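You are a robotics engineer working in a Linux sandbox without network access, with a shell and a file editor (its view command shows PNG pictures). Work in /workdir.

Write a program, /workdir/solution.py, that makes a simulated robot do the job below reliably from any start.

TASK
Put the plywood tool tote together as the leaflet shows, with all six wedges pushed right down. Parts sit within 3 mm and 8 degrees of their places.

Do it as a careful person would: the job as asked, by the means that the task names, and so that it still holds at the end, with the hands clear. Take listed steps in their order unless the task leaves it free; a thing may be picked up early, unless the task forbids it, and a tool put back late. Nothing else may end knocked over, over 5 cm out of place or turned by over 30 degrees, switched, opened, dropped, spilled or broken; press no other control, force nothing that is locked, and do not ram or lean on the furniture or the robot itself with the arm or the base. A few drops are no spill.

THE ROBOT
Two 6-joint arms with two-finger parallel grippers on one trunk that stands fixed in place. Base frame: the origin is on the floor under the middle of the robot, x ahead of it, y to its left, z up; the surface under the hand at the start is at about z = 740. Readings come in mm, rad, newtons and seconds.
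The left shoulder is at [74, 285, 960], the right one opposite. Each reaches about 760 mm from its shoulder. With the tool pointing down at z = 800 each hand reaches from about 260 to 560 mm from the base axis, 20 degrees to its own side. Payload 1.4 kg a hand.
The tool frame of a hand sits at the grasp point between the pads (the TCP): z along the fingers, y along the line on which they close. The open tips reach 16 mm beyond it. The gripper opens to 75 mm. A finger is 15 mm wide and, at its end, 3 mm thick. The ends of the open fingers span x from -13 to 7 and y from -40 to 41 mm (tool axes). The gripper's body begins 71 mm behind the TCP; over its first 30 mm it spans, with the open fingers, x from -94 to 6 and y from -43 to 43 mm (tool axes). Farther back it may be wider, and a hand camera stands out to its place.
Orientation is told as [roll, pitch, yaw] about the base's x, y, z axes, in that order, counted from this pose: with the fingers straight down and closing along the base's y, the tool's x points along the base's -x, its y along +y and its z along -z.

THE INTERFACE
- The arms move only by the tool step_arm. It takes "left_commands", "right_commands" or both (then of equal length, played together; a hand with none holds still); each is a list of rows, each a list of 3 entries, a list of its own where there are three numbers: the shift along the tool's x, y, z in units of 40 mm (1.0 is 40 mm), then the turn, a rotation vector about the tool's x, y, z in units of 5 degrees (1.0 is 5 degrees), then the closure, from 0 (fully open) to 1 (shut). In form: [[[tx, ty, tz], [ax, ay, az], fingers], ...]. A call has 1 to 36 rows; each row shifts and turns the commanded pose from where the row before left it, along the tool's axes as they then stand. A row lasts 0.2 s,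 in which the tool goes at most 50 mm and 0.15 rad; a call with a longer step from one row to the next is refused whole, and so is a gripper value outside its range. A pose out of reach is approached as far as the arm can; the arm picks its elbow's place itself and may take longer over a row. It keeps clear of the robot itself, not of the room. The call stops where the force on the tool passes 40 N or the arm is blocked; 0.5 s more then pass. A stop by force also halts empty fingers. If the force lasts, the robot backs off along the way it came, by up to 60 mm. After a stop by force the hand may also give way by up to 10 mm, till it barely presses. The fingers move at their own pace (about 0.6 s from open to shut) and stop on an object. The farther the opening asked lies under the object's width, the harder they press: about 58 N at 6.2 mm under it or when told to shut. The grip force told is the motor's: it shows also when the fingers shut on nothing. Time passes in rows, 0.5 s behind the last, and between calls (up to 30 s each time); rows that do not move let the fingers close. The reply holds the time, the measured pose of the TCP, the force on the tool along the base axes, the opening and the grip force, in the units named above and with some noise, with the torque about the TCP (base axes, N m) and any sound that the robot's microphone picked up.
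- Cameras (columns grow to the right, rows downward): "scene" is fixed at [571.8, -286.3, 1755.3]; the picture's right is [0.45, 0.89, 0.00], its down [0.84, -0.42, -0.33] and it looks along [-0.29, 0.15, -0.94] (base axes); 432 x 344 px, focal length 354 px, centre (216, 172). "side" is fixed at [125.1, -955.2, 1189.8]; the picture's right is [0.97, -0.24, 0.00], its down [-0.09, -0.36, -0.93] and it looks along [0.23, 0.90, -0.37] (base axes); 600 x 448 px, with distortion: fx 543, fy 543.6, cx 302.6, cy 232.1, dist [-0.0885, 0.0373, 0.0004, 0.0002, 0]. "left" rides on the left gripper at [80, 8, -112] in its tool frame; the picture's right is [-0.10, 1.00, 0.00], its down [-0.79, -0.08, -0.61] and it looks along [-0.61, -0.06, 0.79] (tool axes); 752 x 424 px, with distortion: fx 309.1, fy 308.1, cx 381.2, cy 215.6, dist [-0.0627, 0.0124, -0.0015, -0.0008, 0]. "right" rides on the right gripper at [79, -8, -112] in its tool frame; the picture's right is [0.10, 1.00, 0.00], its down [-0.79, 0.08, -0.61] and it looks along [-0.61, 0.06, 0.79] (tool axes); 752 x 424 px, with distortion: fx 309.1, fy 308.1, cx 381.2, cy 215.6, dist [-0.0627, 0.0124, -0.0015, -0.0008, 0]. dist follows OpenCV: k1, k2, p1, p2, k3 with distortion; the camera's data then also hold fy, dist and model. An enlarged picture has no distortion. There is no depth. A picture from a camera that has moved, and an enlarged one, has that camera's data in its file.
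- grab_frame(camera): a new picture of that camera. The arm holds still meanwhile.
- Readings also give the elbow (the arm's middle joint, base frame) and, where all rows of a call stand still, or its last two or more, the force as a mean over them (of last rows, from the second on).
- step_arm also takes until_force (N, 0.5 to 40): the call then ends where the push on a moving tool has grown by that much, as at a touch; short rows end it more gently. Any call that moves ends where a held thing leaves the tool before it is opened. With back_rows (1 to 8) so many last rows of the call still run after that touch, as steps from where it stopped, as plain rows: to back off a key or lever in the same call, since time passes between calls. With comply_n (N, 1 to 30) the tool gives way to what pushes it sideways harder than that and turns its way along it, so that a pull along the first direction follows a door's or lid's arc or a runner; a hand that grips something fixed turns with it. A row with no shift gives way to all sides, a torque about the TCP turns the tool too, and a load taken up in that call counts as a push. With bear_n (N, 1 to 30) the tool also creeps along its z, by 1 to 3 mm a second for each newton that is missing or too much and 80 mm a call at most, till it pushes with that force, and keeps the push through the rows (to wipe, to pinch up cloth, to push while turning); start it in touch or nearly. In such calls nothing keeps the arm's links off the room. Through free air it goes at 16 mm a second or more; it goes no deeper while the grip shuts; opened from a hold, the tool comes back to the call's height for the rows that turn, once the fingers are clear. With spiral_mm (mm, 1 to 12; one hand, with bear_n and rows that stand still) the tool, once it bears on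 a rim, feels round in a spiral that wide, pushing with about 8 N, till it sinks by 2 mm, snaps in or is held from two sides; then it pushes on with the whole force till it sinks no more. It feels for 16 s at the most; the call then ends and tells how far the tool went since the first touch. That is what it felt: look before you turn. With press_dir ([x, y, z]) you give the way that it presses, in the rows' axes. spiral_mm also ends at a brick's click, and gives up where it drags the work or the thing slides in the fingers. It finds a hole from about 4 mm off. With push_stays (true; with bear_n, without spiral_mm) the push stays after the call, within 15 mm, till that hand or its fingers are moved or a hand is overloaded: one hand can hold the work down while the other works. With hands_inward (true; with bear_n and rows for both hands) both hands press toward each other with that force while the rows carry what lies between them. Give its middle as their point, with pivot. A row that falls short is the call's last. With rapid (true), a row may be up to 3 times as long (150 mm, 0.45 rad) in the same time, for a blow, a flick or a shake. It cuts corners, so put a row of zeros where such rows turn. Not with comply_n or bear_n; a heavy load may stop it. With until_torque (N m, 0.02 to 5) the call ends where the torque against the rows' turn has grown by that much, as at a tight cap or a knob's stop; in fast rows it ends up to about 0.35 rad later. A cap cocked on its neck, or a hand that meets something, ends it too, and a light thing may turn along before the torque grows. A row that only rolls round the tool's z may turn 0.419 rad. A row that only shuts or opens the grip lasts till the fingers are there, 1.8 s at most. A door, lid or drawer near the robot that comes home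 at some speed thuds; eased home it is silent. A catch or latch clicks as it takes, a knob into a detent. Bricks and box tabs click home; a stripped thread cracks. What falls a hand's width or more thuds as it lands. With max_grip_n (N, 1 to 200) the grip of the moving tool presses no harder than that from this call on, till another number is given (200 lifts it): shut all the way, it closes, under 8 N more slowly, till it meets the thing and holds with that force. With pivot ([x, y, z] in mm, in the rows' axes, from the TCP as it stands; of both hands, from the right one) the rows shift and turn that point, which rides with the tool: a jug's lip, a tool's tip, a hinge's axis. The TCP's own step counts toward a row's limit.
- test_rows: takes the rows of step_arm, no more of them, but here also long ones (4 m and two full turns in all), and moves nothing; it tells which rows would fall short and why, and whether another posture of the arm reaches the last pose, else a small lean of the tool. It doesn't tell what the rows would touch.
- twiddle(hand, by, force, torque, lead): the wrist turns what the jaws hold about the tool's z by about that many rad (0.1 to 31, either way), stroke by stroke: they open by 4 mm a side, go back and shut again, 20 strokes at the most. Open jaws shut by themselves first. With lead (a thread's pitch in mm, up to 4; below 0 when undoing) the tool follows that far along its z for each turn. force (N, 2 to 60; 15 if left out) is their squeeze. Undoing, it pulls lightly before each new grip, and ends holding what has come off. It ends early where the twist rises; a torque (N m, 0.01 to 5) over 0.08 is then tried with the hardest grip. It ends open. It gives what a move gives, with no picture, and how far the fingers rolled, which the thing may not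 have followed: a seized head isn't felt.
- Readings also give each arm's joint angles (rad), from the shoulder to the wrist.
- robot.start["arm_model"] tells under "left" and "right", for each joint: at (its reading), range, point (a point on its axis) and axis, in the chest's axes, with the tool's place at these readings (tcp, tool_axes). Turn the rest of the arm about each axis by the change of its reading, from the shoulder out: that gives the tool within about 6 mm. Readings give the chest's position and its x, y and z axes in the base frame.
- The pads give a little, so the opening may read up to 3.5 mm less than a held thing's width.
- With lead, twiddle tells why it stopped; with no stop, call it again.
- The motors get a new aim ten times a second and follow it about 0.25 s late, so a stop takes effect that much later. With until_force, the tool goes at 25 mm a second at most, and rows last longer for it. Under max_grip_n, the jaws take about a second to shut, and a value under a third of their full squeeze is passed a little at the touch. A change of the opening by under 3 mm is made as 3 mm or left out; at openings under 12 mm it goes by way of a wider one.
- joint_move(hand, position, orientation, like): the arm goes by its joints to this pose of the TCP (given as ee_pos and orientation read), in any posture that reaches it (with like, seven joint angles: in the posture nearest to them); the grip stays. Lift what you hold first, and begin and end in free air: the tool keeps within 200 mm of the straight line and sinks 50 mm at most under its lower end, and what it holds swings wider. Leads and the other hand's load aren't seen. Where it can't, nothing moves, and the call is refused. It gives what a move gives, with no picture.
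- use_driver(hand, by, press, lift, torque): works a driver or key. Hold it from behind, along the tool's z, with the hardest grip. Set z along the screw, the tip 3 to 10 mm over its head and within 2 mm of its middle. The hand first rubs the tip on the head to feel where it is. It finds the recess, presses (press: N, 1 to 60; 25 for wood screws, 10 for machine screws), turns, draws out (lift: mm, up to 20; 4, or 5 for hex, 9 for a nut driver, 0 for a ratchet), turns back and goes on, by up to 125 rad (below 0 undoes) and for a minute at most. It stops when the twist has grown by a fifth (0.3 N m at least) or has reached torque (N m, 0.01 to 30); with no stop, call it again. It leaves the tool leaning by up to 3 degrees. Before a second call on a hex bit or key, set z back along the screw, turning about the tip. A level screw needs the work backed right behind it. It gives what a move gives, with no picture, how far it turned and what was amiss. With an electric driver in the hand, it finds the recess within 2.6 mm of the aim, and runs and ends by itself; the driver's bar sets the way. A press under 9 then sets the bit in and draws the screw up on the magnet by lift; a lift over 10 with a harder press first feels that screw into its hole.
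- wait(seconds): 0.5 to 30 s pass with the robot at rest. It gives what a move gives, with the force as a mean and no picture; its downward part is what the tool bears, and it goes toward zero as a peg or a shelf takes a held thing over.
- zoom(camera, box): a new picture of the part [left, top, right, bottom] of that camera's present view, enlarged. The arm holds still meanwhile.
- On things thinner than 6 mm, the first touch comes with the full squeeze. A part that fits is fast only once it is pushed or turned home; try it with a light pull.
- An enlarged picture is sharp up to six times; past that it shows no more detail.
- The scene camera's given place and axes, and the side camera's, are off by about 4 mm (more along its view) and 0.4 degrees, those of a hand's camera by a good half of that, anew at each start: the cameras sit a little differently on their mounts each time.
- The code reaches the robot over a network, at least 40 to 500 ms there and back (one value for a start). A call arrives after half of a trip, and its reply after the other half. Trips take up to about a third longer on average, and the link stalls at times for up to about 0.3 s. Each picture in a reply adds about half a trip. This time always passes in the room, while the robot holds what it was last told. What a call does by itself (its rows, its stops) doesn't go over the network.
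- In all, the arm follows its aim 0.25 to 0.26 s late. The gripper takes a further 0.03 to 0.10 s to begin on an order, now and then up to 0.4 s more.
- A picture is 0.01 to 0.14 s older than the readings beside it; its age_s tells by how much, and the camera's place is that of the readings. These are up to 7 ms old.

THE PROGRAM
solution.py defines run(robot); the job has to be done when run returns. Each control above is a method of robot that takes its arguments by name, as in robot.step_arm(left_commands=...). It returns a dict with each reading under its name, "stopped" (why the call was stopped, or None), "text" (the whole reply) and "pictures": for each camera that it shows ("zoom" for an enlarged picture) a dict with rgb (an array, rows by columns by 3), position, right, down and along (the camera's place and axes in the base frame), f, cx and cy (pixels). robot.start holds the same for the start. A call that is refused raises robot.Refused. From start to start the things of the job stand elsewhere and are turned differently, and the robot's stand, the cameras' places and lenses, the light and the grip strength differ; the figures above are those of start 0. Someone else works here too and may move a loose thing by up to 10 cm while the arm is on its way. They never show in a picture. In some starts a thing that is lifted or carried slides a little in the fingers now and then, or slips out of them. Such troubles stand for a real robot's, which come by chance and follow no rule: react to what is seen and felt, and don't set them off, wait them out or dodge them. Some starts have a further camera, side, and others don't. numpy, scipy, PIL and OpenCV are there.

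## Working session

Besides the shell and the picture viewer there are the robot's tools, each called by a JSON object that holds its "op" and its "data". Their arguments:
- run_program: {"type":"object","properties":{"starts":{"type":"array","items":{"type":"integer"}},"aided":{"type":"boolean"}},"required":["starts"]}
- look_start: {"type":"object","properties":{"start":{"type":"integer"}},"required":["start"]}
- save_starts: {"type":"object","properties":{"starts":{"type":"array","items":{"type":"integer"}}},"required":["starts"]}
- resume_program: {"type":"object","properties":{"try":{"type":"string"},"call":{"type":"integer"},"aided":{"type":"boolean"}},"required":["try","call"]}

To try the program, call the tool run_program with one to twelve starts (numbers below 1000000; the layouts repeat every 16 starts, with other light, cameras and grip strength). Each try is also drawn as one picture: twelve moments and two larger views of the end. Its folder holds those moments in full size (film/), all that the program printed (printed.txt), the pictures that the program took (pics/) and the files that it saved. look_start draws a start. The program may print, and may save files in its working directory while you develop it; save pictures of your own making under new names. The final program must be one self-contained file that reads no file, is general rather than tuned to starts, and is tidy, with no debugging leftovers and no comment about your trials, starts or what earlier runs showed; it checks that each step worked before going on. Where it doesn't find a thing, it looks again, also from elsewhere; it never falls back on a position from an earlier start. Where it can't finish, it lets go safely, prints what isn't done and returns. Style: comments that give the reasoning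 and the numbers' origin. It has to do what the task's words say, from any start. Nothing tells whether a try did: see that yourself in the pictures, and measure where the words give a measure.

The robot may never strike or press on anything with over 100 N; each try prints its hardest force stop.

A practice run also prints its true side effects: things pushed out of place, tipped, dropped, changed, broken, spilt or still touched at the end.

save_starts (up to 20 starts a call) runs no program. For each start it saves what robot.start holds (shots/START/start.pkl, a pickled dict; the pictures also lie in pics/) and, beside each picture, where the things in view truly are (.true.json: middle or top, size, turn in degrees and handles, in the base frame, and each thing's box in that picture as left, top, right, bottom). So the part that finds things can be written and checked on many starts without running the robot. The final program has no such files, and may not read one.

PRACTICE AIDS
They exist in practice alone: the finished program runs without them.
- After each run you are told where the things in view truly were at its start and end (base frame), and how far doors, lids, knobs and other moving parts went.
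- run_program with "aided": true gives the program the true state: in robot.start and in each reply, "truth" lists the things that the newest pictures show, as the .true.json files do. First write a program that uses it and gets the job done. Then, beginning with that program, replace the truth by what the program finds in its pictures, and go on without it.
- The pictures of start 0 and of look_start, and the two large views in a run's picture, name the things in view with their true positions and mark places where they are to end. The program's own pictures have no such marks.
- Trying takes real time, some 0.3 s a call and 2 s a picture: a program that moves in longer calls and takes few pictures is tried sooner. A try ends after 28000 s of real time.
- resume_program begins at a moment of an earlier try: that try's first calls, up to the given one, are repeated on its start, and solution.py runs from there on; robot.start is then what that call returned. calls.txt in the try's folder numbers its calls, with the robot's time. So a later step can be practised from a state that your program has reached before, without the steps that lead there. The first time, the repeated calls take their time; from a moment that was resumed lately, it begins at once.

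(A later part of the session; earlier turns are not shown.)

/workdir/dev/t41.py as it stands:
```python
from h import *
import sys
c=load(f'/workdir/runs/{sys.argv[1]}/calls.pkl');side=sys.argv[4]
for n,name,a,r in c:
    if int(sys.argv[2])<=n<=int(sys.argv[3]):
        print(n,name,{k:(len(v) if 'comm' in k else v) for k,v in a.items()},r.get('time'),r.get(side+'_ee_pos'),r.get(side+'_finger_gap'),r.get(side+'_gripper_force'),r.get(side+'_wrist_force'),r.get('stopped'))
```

```bash
cd /workdir; ./sl 034_start31 | cut -c1-250; W=220 ./lg 034_start31 205 | head -40
```

```text
[ 19 24.2] ===== block [320. -36. 768.] part [ 292. -136. 761.] left 0.8 left 0.0 ask 0.0 lean 35 w 16.0 [43.2][25.8][25.4][24.9][14.3][-0.] left[-0.2] (32, 1.0)
[ 52 71.4] ===== table [347. 512. 748.] part [276. 143. 748.] left 1.7 left 0 ask 0.0 lean 5 w 12.0 [21.7][0.2] left[0.5] (59, 0.98)
[ 74 108.9] ===== block [320. 150. 768.] part [345. 512. 748.] left 6.5 left 12.0 ask 2.9 lean 28 w 12.0 [40.6][25.5][12.8][10.] left[9.1] (45, 0.68)
[ 101 143.7] PRESS left 4 lean 2 0.1  left[6.1] (54, 0.98) left[4.1] (53, 0.98)
[ 111 159.2] ===== end [ 451. -112. 740.] part [ 423. -343. 749.] right 1.8 left 0 ask 0.0 lean 20 w 9.0  d0.21 [54. 54.1][43.2 43.2][42.5 42.7][5.9 6.6][-0.1 -0. ] left[ 0.1 -0. ] (258, 0.87)
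[ 151 218.1] ===== end [447. 98. 740.] part [439. 405. 749.] left 1.7 left 0 ask 0.0 lean 40 w 9.0 
[ 166 249.3] TROUBLE the end has slipped out 
[ 167 249.9] !! stopped: stopped in row 1 (left hand): the held thing left the tool; the commanded pose is now the measured one 
[ 168 250.7] TROUBLE stopped in row 1 (left hand): the held thing left the tool; the commanded pose is now the measured one 
[ 204 282.0] TROUBLE the end is not to be found 
[ 261 340.0] TROUBLE the end is not to be found 

[ 261 340.0] TROUBLE the end is not to be found
```

View /workdir/runs/034_start31/film.png

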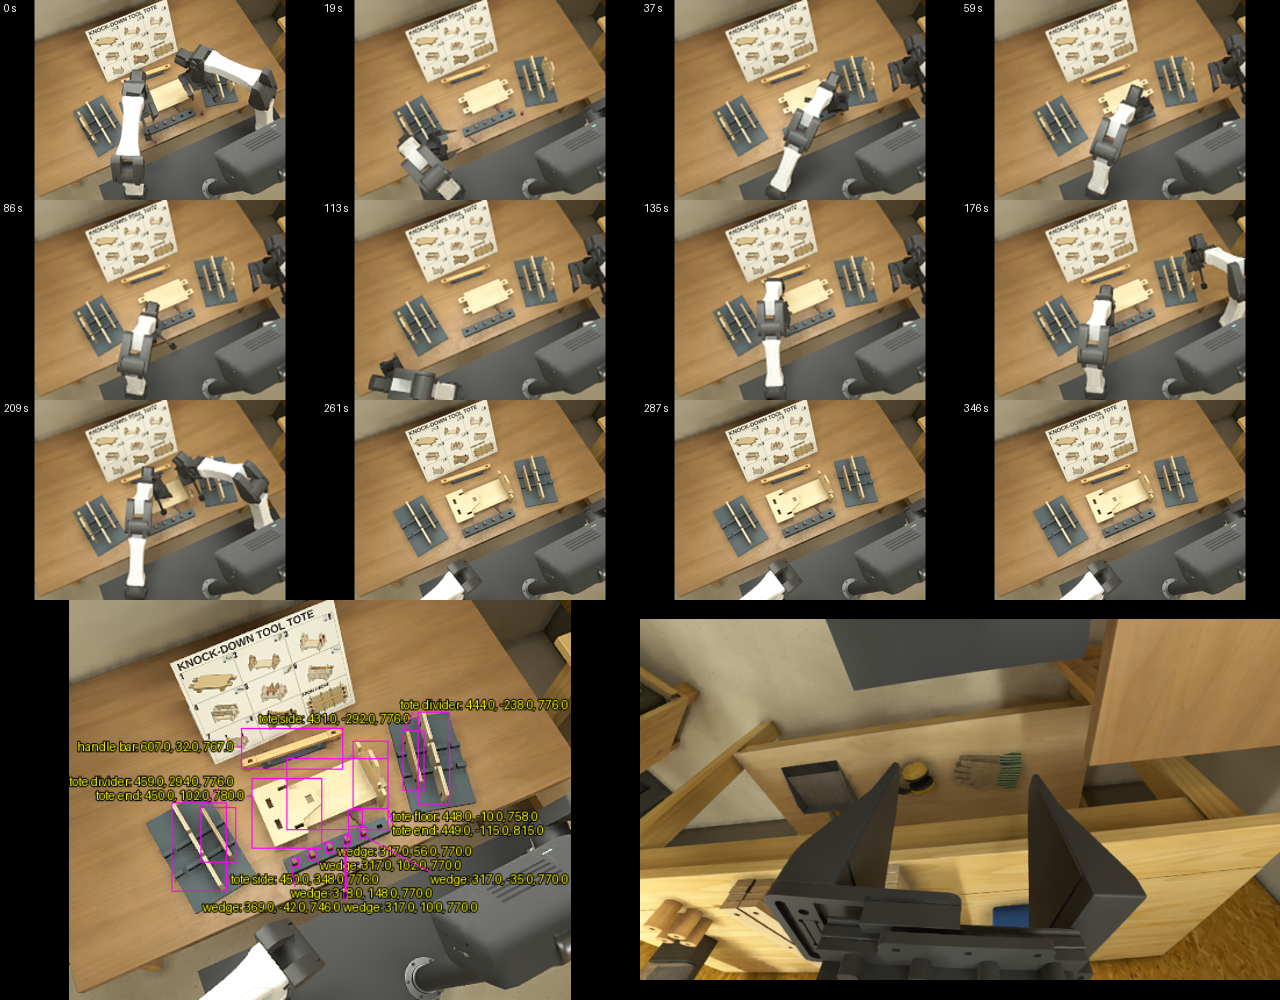

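```bash
cd /workdir; W=220 ./lg 034_start31 151 | head -14; cd dev; python t41.py 034_start31 158 170 left | cut -c1-200;  ls ../runs/034_start31/o016*; grep -h " fit 016" ../runs/034_start31/log.txt | cut -c1-200
```

```text
[ 151 218.1] CHECKPOINT 151 cpu 40
[ 151 218.1] ===== end [447. 98. 740.] part [439. 405. 749.] left 1.7 left 0 ask 0.0 lean 40 w 9.0
[ 159 237.8] take miss 1.33 [ 2.6 -0.27 -1.19 -0.04 0.17 -0.28]
[ 162 242.7] take miss 0.16 [ 0.3 -0.09 0.41 -0.1 -0.07 0.06]
[ 163 244.1] gap 8.6
[ 165 246.1] in hand [ 0.1 -0.2 0.7 0.1 -0.1 -0.2] (64, 0.67)
[ 165 246.1] CHECKPOINT 165 cpu 46
[ 166 249.3] TROUBLE the end has slipped out
[ 166 249.3] CHECKPOINT 166 cpu 46
[ 167 249.9] !! stopped: stopped in row 1 (left hand): the held thing left the tool; the commanded pose is now the measured one
[ 168 250.7] TROUBLE stopped in row 1 (left hand): the held thing left the tool; the commanded pose is now the measured one
[ 168 250.7] CHECKPOINT 168 cpu 46
[ 204 282.0] TROUBLE the end is not to be found
[ 204 282.0] CHECKPOINT 204 cpu 51
158 step_arm {'left_commands': 8} 237.8 [431.6, 400.7, 829.1] 25.0 0.0 [-0.7, -0.6, 0.8] None
159 grab_frame {'camera': 'left'} None None None None None None
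160 step_arm {'left_commands': 8} 240.4 [433.2, 401.2, 828.1] 25.0 0.0 [-0.4, -0.1, -0.8] None
161 step_arm {'left_commands': 8} 242.7 [434.1, 401.9, 829.4] 25.0 0.1 [-1.2, -1.3, 0.1] None
162 grab_frame {'camera': 'left'} None None None None None None
163 step_arm {'left_commands': 1} 244.1 [434.1, 402.0, 829.5] 8.6 52.9 [1.1, -0.1, -0.4] None
164 step_arm {'left_commands': 7} 246.1 [433.3, 402.2, 860.3] 8.6 53.2 [0.1, 0.2, -2.0] None
165 grab_frame {'camera': 'left'} None None None None None None
166 step_arm {'left_commands': 10} 249.3 [438.2, 144.9, 916.6] 0.0 0.1 [-0.6, 1.7, 0.3] None
167 step_arm {'left_commands': 20} 249.9 [439.1, 145.9, 918.2] 0.0 40.8 [0.6, 0.0, 0.1] stopped in row 1 (left hand): the held thing left the tool; the commanded pose is now the measured one
168 joint_move {'hand': 'left', 'position': [439.10000000000014, 145.89999999999995, 918.2], 'orientation': [-0.061000000000000366, -0.7230000000000002, 0.08400000000000019], 'like': [0.463, 0.138, 0.
169 step_arm {'left_commands': 20} 255.4 [15.8, 462.0, 1041.8] 0.0 40.6 [0.3, 0.3, -1.2] None
170 step_arm {'right_commands': 21} 260.6 [15.2, 461.9, 1042.6] 0.0 40.4 [1.1, 0.7, -0.2] None
../runs/034_start31/o0162_7.jpg
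../runs/034_start31/o0165_8.jpg
[ 162  242.7]   fit 0162_7 l 0.1s  | end73/74
[ 165  246.1]   fit 0165_8 l 0.1s  | res32/59 end64/67
```

```bash
cd /workdir; ./sl 034_start25 | cut -c1-200; echo; ./sl 034_start22 | cut -c1-170 | tail -22;  ./sl 034_start17 | cut -c1-200 | head -18
```

```text
[ 19 33.2] ===== block [322. 93. 768.] part [356. 72. 761.] left 0.9 left 0.0 ask 0.0 lean 15 w 12.0 [41.9][26.4][14.][0.2] left[0.1] (41, 1.0)
[ 46 80.2] ===== block [320. -44. 768.] part [293. -14. 761.] left 1.7 left 0.0 ask 0.0 lean 0 w 12.0 [44.8][26.][28.5][27.][14.6][0.1] left[-0.1] (40, 1.0)
[ 83 148.1] ===== rest [ 586. -485. 748.] part [604. 140. 767.] right 3.2 left 4 ask 0.5 lean 20 w 20.0 
[ 87 161.9] TROUBLE the bar can't be taken as planned 
[ 96 178.0] ===== rest [ 541. -389. 748.] part [604. 141. 767.] right 4.2 left 4 ask 0.5 lean 10 w 20.0 [23. 23.][4. 2.1] left[ 2.1 -1.5] (117, 0.99)
[ 117 231.5] ===== end [463. 54. 740.] part [ 488. -287. 749.] right 1.8 left 0 ask 0.0 lean 40 w 9.0  d0.20 [52.3 52.6][45.9 45.8][ 9.3 10.2][0.1 0.2] left[0.3 0.3] (319, 0.88)
[ 155 303.4] ===== end [465. 264. 740.] part [485. 480. 749.] left 1.7 left 0 ask 0.0 lean 40 w 9.0 
[ 169 329.8] DEV DROP [493. 441. 834.] 
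[ 171 332.4] TROUBLE dev drop 
[ 174 338.8] TROUBLE the left hand hasn't got to its aim 
[ 184 359.0] TROUBLE the left hand hasn't got to its aim 
[ 201 388.2] TROUBLE the left hand hasn't got to its aim 
[ 204 395.1] TROUBLE the left hand hasn't got to its aim 
[ 216 415.8] PASSING [ 366. 72. 1073.] [-17. 5. 92. 64. -33. -98.] w 9.0 
[ 222 434.8] TROUBLE the right hand hasn't got to its aim 
[ 226 442.8] TROUBLE the left hand hasn't got to its aim 
[ 226 442.8] TROUBLE the end can't be put anywhere 
[ 226 442.8] TROUBLE the end can't be put anywhere 
[ 226 442.8] TROUBLE the end can't be put anywhere 
[ 229 451.9] !! heard: thud, thud 
[ 230 454.3] !! heard: thud 


[ 264 422.2] PRESS left 12 lean 33 1.8  left[-0.1] (53, 0.98) left[-0.2] (43, 1.0)
[ 275 443.2] ===== wedge [ 395. -178. 776.] part [ 273. -139. 768.] right 2.9 left 0.0 ask 0.0 lean 25 w 16.0  d0.38 [42.4][25.7][26.5][15.6][0.] left[0.2] (28, 1.0)
[ 316 508.8] ===== wedge [ 452. -178. 776.] part [ 272. -232. 768.] right 2.7 left 0.0 ask 0.0 lean 35 w 16.0  d0.41 [41.8][26.8][13.1][0.1] left[0.1] (75, 1.0)
[ 351 553.3] ===== side [471. -64. 776.] part [ 472. -436. 749.] right 1.2 left 0 ask 0.0 lean 10 w 9.0  d0.40 [60.9 64.8][59.9 59.4][50.6 50.6][35.3 33.7][33.1 32.9][33.
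[ 392 619.0] stirred 2.5 [-1.2 -0.2 0. ] [18.5 18.1][-0.3 -1.1] left[-0.6 -0.4] (200, 0.88)
[ 402 628.0] ===== side [357. -69. 776.] part [436. 207. 749.] left 1.2 left 0 ask 0.0 lean 30 w 9.0  d0.35 [76.9 77.7][58.1 57.2][59.6 58.8][59.8 59.3][49.6 51.2][34.7 3
[ 443 693.6] stirred 2.5 [0. 2.7 0. ] [20.6 19. ][0.6 0.3] left[-0.2 0. ] (249, 0.87)
[ 453 702.5] ===== divider [412. -32. 776.] part [433. 153. 749.] left 1.0 left 0 ask 0.0 lean 30 w 9.0  d0.31 [77.1 77.3][59.3 58.8][58.8 59.7][49. 49.4][31.2 31.3][20.3
[ 496 764.2] ===== divider [414. -98. 776.] part [ 471. -381. 749.] right 0.8 left 0 ask 0.0 lean 20 w 9.0 
[ 509 791.7] DEV DROP [ 475. -300. 898.] 
[ 510 792.7] !! heard: thud 
[ 511 793.8] TROUBLE dev drop 
[ 525 804.6] FOUND divider [ 456. -288. 744.] [0. 1. 0.] 
[ 525 804.6] ===== divider [414. -98. 776.] part [ 456. -288. 744.] right 1.9 PASS w 11.5 
[ 536 823.8] PASSING [ 417. -52. 1023.] [15. 22. 87. 54. 44. 80.] w 9.0  d0.40 [79.6 79.6][55.3 55.7][60.7 60.6][55.2 54. ]
[ 571 888.9] stirred 2.5 [-3.1 3.9 0. ] [45.8 46.1][34. 33.8][23.1 22.8][-0.4 0.1] left[-0.2 0.2] (138, 0.93)
[ 588 907.4] ===== bar [412. -64. 866.] part [ 569. -143. 767.] right 1.6 left 0 ask 0.0 lean 10 w 20.0  d0.43 [266.4][252.][238.1][189.6][145.8][101.9][58.6] d0.26 [58.9
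[ 647 988.5] ===== wedge [408. 51. 873.] part [ 273. -186. 767.] left 1.9 left 0.0 ask 0.0 lean 40 w 16.0  d0.72 [42.2][25.3][14.1][-0.1] left[-0.1] (54, 1.0)
[ 683 1040.7] ===== wedge [ 416. -178. 874.] part [274. -0. 768.] right 1.9 left 0.0 ask 0.0 lean 45 w 16.0  d0.42 [40.2][26.1][25.7][15.3][0.4] left[0.1] (75, 1.0)
[ 726 1097.4] TROUBLE the left arm has no free way 
[ 727 1114.1] TROUBLE the left arm has no free way 


[ 20 22.4] ===== block [270. 50. 768.] part [303. 80. 761.] left 0.9 left 0.0 ask 0.0 lean 0 w 16.0 [41.4][26.1][13.2][-1.6] left[-1.5] (39, 1.0)
[ 49 63.6] ===== block [269. 95. 768.] part [239. 108. 761.] left 0.9 left 0.0 ask 0.0 lean 0 w 12.0 [42.4][26.3][26.7][14.][0.5] left[0.9] (42, 1.0)
[ 79 101.7] ===== block [ 270. -134. 768.] part [ 239. -121. 761.] right 1.0 left 0.0 ask 0.0 lean 15 w 12.0 [40.8][26.7][26.8][26.2][14.5][-0.4] left[-0.4] (37, 1.0)
[ 111 146.6] ===== table [505. 468. 748.] part [314. 32. 748.] left 2.2 left 0 ask 0.0 lean 15 w 12.0 [22.6][0.4] left[-0.4] (58, 1.0)
[ 134 184.0] ===== block [268. 2. 768.] part [503. 465. 748.] left 7.8 left 14 ask 3.9 lean 28 w 12.0 [39.8][26.6][15.9][14.7] left[10.4] (40, 0.65)
[ 162 219.1] PRESS left 4 lean 4 0.2  left[9.4] (61, 0.83) left[9.2] (61, 0.83)
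[ 173 236.6] ===== end [ 392. -119. 740.] part [ 391. -426. 749.] right 1.8 left 0 ask 0.0 lean 20 w 9.0  d0.21 [56. 56.1][45.2 45.4][7.5 8.3][0.2 0.2] left[0.4 0.1] (311, 0.88)
[ 210 289.4] ===== end [420. 88. 740.] part [424. 347. 749.] left 1.7 left 0 ask 0.0 lean 40 w 9.0  d0.21 [50.7 50.5][42.4 42.4][10.8 8.9][0.1 0.1] left[0.2 0.5] (220, 0.86)
[ 248 339.5] ===== wedge [447. 96. 776.] part [269. 94. 769.] left 4.6 left 0.0 ask 0.6 lean 25 w 16.0  d1.497819660503867 [42.4][25.1][13.6][0.1] left[-0.1] (34, 1.0)
[ 286 423.0] DOUBTED [('wedge', array([266., 2., 776.]))] 
[ 298 444.2] LOST wedge [266. 3. 776.] 
[ 303 453.0] FOUND wedge [269. 2. 768.] [0. 0. 1.] 
[ 303 453.0] ===== wedge [385. 103. 776.] part [268. 47. 766.] left 4.4 left 0.0 ask 0.0 lean 25 w 16.0  d0.57 [41.][26.7][15.3][-0.1] left[-0.2] (46, 1.0)
[ 342 532.0] ===== wedge [ 363. -124. 776.] part [268. -90. 768.] right 4.2 left 0.0 ask 0.0 lean 25 w 16.0  d0.53 [40.][25.9][15.][-0.6] left[0.1] (23, 1.0)
[ 377 595.0] ===== wedge [ 418. -137. 776.] part [ 266. -137. 768.] right 3.3 left 0.0 ask 0.0 lean 35 w 16.0  d0.45 [41.8][26.4][13.2][-0.2] left[0.1] (91, 0.96)
[ 410 635.8] ===== side [454. -29. 776.] part [ 411. -375. 749.] right 1.2 left 0 ask 0.0 lean 30 w 9.0  d0.32 [77.3 76.8][58.5 58.8][58.6 58.9][46. 45.6][31. 31.][22.5 21.8][-1. -1.] left[-1.7 -1.2] 
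[ 455 698.3] ===== side [342. -14. 776.] part [415. 294. 749.] left 0.9 left 0 ask 0.0 lean 10 w 9.0 
```

View /workdir/runs/034_start25/film.png

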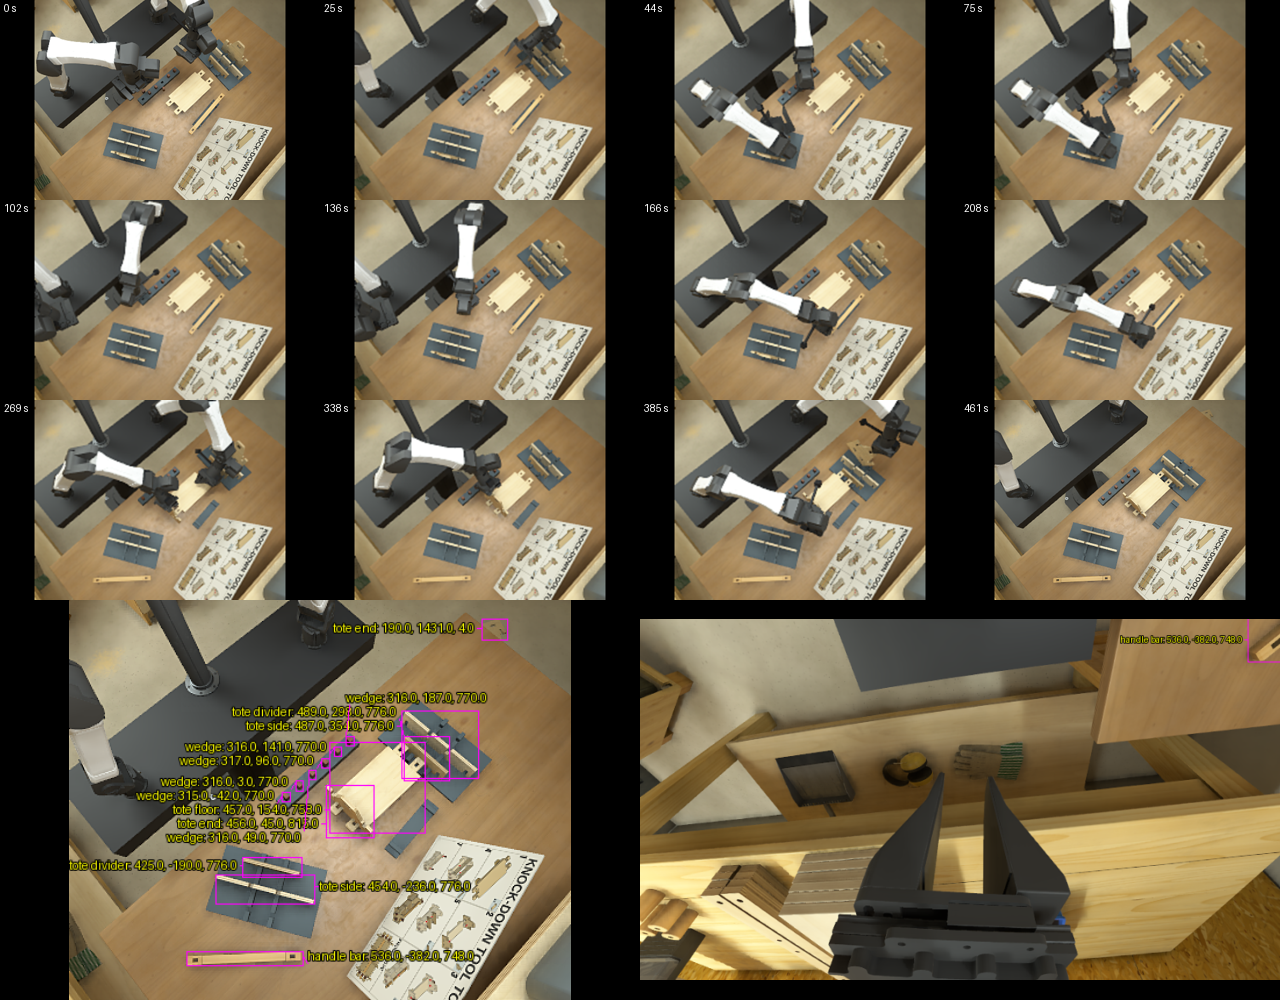

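```bash
cd /workdir; ls; wc -l src/*.py; cat dev/cfg.py; df -h /workdir | tail -1; ls runs | tail -12
```

```text
build.py
dev
lg
mont.py
pics
runs
shots
sl
solution.py
src
start0
tmp
tr.py
unlog.py
    94 src/a_base.py
   162 src/b_shapes.py
   256 src/c_fit.py
    65 src/d_kin.py
   362 src/e_arm.py
   167 src/f_find.py
   255 src/g_bench.py
   207 src/h_survey.py
   400 src/i_plan.py
   395 src/j_work.py
   306 src/k_job.py
  2669 total
OV='keep'
TROUBLES=8
DROP={17:('side',2,.4),22:('divider',2,.4),25:('end',2,.4),31:('bar',1,.4)}
/dev/vda        252G  9.5G   72G  12% /
031_start13
031_start2
031_start4
032_start0
033_start16
033_start18
033_start24
033_start30
034_start17
034_start22
034_start25
034_start31
```

```bash
cd /workdir; cat src/a_base.py src/b_shapes.py
```

```text
import itertools

import cv2
import numpy as np
from scipy.spatial import ConvexHull
from scipy.spatial.transform import Rotation

# ---------------------------------------------------------------------------
# Poses (4 x 4 matrices; mm and rad unless a name says degrees)
# ---------------------------------------------------------------------------

X, Y, Z = np.eye(3)
DEG = np.pi / 180
TOOL_DOWN = np.diag([-1.0, 1.0, -1.0])      # tool axes at orientation [0, 0, 0]
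HALF_TURN = np.diag([-1.0, -1.0, 1.0, 1.0])     # about z; it leaves every part as it is
norm = np.linalg.norm


class Trouble(Exception):
    """A step has not worked."""


def must(stopped):
    """Moves return why they were stopped, or None."""
    if stopped:
        raise Trouble(stopped)


def unit(v):
    return np.asarray(v, float) / max(norm(v), 1e-12)


def cross(a, b):
    """np.cross for the last axis, without its overhead."""
    return a[..., [1, 2, 0]] * b[..., [2, 0, 1]] - a[..., [2, 0, 1]] * b[..., [1, 2, 0]]


def rot(vector):
    return cv2.Rodrigues(np.asarray(vector, float))[0]


def rotvec(R):
    return Rotation.from_matrix(R[:3, :3]).as_rotvec()


def pose(p=(0, 0, 0), R=None):
    T = np.eye(4)
    T[:3, 3] = p
    if R is not None:
        T[:3, :3] = R
    return T


def flat_pose(x, y, z, yaw):
    return pose((x, y, z), rot(Z * yaw))


def inv(T):
    return pose(-T[:3, :3].T @ T[:3, 3], T[:3, :3].T)


def apply(T, points):
    return np.asarray(points, float) @ T[:3, :3].T + T[:3, 3]


def carried(T, points):
    """Points (n, m, 3) or (m, 3), taken along by each of the poses T (n, 4, 4)."""
    return points @ T[:, :3, :3].transpose(0, 2, 1) + T[:, None, :3, 3]


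def shifted(T, v):
    return pose(v) @ T


def twisted(T, twist, pivot=None):
    """T shifted by twist[:3] and turned by twist[3:] about pivot (base axes)."""
    pivot = T[:3, 3] if pivot is None else pivot
    R = rot(twist[3:])
    return pose(R @ (T[:3, 3] - pivot) + pivot + twist[:3], R @ T[:3, :3])


def difference(A, B):
    """The twist that takes pose B to pose A."""
    return np.r_[A[:3, 3] - B[:3, 3], rotvec(A[:3, :3] @ B[:3, :3].T)]


def heading(T):
    return np.arctan2(T[1, 0], T[0, 0])


def angle_between(a, b):
    return np.arccos(np.clip(unit(a) @ unit(b), -1, 1))


# ---------------------------------------------------------------------------
# Solid models. Sizes were measured in enlarged pictures of the parts.
# ---------------------------------------------------------------------------

def box(x0, x1, y0, y1, z0, z1):
    return np.array(list(itertools.product((x0, x1), (y0, y1), (z0, z1))), float)


def slab(outline, thickness=9.0):
    """A convex outline in x and z, cut from the 9 mm ply."""
    return np.array([(x, s * thickness / 2, z) for x, z in outline for s in (-1, 1)], float)


def strip(x0, x1, z0, z1):
    return box(x0, x1, -4.5, 4.5, z0, z1)


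def mirrored(solids):
    """The solids and their mirror images across x = 0."""
    return solids + [s * (-1, 1, 1) for s in solids]


class Shape:
    """A union of convex solids, with points step mm apart along its outer edges, or at least
    so many on each where the short edges matter. The first solid's edges may be rounded."""

    def __init__(self, solids, step=None, rounding=0.0, least=1):
        self.solids, self.least = solids, least
        faces = [self._planes(s) for s in solids]
        most = max(len(f) for f in faces)
        self.planes = np.array([np.vstack([f] + [f[:1]] * (most - len(f))) for f in faces])
        self.corners = np.vstack(solids)
        self.low, self.high = self.corners.min(0), self.corners.max(0)
        self.middle = (self.low + self.high) / 2
        self.radius = norm(self.corners - self.middle, axis=1).max()
        self.edge = np.zeros((0, 14))
        if step:
            self.edge = np.vstack([self._edge_points(s, f, step, rounding * (s is solids[0])) for s, f in zip(solids, faces)])
        self.outline = self.edge[np.unique((self.edge[:, :3] / 9).round(), axis=0, return_index=True)[1], :3]

    @staticmethod
    def _planes(solid):
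        planes = ConvexHull(solid).equations
        return planes[np.unique(planes.round(4) + 0.0, axis=0, return_index=True)[1]]

    def _edge_points(self, solid, planes, step, rounding):
        """Rows of point, direction, the two faces' normals, length and rounding. Seams,
        where a face is covered by a neighbouring solid, are left out."""
        on = np.abs(solid @ planes[:, :3].T + planes[:, 3]) < 1e-3
        rows = [np.zeros((0, 14))]
        for i, j in itertools.combinations(range(len(planes)), 2):
            ends = solid[on[:, i] & on[:, j]]
            if len(ends) < 2:
                continue
            n1, n2 = planes[i, :3], planes[j, :3]
            along = unit(cross(n1, n2))
            a, b = ends[(ends @ along).argmin()], ends[(ends @ along).argmax()]
            if norm(b - a) < 3:
                continue
            count = max(round(norm(b - a) / step), min(self.least, round(norm(b - a) / 1.5)))
            points = a + np.outer((np.arange(count) + 0.5) / count, b - a)
            bare = np.ones(count, bool)
            for n, other in ((n1, n2), (n2, n1)):
                bare &= self.distance(points + 0.1 * n - 0.3 * unit(other - n * (n @ other))) > 0
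            rest = np.r_[along, n1, n2, norm(b - a) / count, rounding]
            rows.append(np.hstack([points[bare], np.tile(rest, (bare.sum(), 1))]))
        return np.vstack(rows)

    def _heights(self, points):
        """Height of each point over each face: faces, solids, points."""
        planes = self.planes.transpose(1, 0, 2)
        return planes[..., :3] @ points.T + planes[..., 3:]

    def distance(self, points):
        """Distance to the shape, negative inside; too small by a little near corners."""
        return self._heights(points).max(0).min(0)

    def hides(self, eye, points, margin):
        """Which points the shape, grown by margin, hides from the eye; a camera's own housing hides none."""
        a = self._heights(eye[None]) - margin
        if a.max(0).min() < 0:
            return np.zeros(len(points), bool)
        b = self._heights(points) - margin
        crossing = a / np.where(np.abs(a - b) < 1e-9, 1e-9, a - b)
        enter = np.where(a > 0, np.where(b > 0, 2.0, crossing), 0.0).max(0)
        leave = np.where((a <= 0) & (b > 0), crossing, 1.0).min(0)
        return (enter < leave).any(0)


def pierced_tongue(y, half_width, z0, z1):
    """The last 38 mm of a tenon or of the bar: a 12.6 x 9 mm wedge hole and a
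    tip with a 2 mm lead."""
    y0, y1 = y - half_width, y + half_width
    tip = np.vstack([box(122.3, 135, y0, y1, z0, z1), box(138, 138, y0 + 2, y1 - 2, z0 + 2, z1 - 2)])
    return [box(100, 109.7, y0, y1, z0, z1), box(109.7, 122.3, y0, y - 4.5, z0, z1),
            box(109.7, 122.3, y + 4.5, y1, z0, z1), tip]


TABLE = 740.0
HOLE_X = 116.0          # wedge holes, from the middle of the floor or the bar
END_X = 104.5           # middle of an end panel when it is home
TENON_Y = 30.0
SIDE_Y = 55.5
DIVIDER_X = 33.3
DECK_Z = 36.0           # top of the floor and its tenons over the table
WINDOW_Z = 126.0        # middle of the ends' windows
SHANK, HEAD = 21.0, 26.0

# The floor's frame lies on the table under its middle, x along it.
FLOOR = Shape([box(-100, 100, -60, 60, 24, 36)] + mirrored(
    [box(62, 82, -57, 57, 0, 24)] + pierced_tongue(TENON_Y, 13, 24, 36) + pierced_tongue(-TENON_Y, 13, 24, 36)), 6, 1.2)
# A panel's frame lies at the middle of its lower edge, x along that edge.
END = Shape([strip(-80, 80, 0, 23.2), strip(-16.2, 16.2, 23.2, 36.8), strip(-80, 80, 36.8, 63),
             strip(-50.5, 50.5, 63, 90), slab([(-44, 90), (44, 90), (34.3, 117.2), (-34.3, 117.2)]),
             slab([(-28, 134.8), (28, 134.8), (24, 146), (18, 150), (-18, 150), (-24, 146)])] + mirrored(
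    [strip(43.8, 80, 23.2, 36.8), strip(60.5, 80, 63, 90),
     slab([(10.8, 117.2), (34.3, 117.2), (28, 134.8), (10.8, 134.8)])]), 6)
SIDE = Shape([strip(-99.5, 99.5, 0, 27), strip(-28.3, 28.3, 27, 54)] + mirrored(
    [strip(109.5, 121, 0, 27), strip(38.3, 121, 27, 54)]), 6)
DIVIDER = Shape([strip(-50.5, 50.5, 0, 27), strip(-72, 72, 27, 54)] + mirrored([strip(60.5, 72, 0, 27)]), 6)
BAR = Shape([box(-100, 100, -10, 10, -8, 8)] + mirrored(pierced_tongue(0, 10, -8, 8)), 6, 1.2, 9)
# A wedge's frame lies under its head, x across the head's 12 mm.
WEDGE = Shape([box(-6, 6, -8, 8, 0, HEAD), box(-6, 6, -4.2, 4.2, -8.5, 0),
               np.vstack([box(-6, 6, -4.2, 4.2, -8.5, -8.5), box(-4, 4, -3, 3, -SHANK, -SHANK)])], 3, 1.1, 4)
WEIGHTS = {END: 1.0, SIDE: 0.7, DIVIDER: 0.4, BAR: 0.55, WEDGE: 0.04}      # N, by their volumes at 0.65 g/cm3
BLOCK_HOLES = 46.0 * np.arange(6) - 115
BLOCK = Shape([box(-138, 138, -20, -5, 0, 28), box(-138, 138, 5, 20, 0, 28)] +
              [box(max(x - 39, -138), x - 7, -5, 5, 0, 28) for x in BLOCK_HOLES] + [box(122, 138, -5, 5, 0, 28)], 7)
# A holder's x runs along its panels, which stand 55 mm apart on its 9 mm base.
HOLDER = Shape([box(-135, 135, -85, 85, 0, 9)] + mirrored(
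    [box(24, 36, a, b, 9, 25) for a, b in ((-83, -60), (-50, -5), (5, 50), (60, 83))]), 8)
REST = Shape([box(-90, 90, -20, 20, 0, 9)] + mirrored([box(64, 76, -20, 20, 9, 19)]), 8)
# The leaflet's board leans back toward +x from its lower edge.
LEAFLET = Shape([np.array([(x + back, y, z) for x, z in ((0, 2), (148, 271)) for y in (-210, 210) for back in (0, 3)])], 12)


class Body:
    """A shape at a pose, which may ride on another body."""

    def __init__(self, name, shape=None, T=None, parent=None, margin=-0.3):
        self.name, self.shape, self.parent, self.margin = name, shape, parent, margin
        self.local = np.eye(4) if T is None else T
        self.slack = 1.5        # mm by which its place on the table may be off
        self.home = None        # for a part of the tote, where it belongs on its parent

    @property
    def T(self):
        return self.local if self.parent is None else self.parent.T @ self.local

    @T.setter
    def T(self, T):
        self.local = T if self.parent is None else inv(self.parent.T) @ T

    def ride_on(self, parent):
        T = self.T
        self.parent = parent
        self.T = T

    def rides_on(self, other):
        return self is other or (self.parent is not None and self.parent.rides_on(other))
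```

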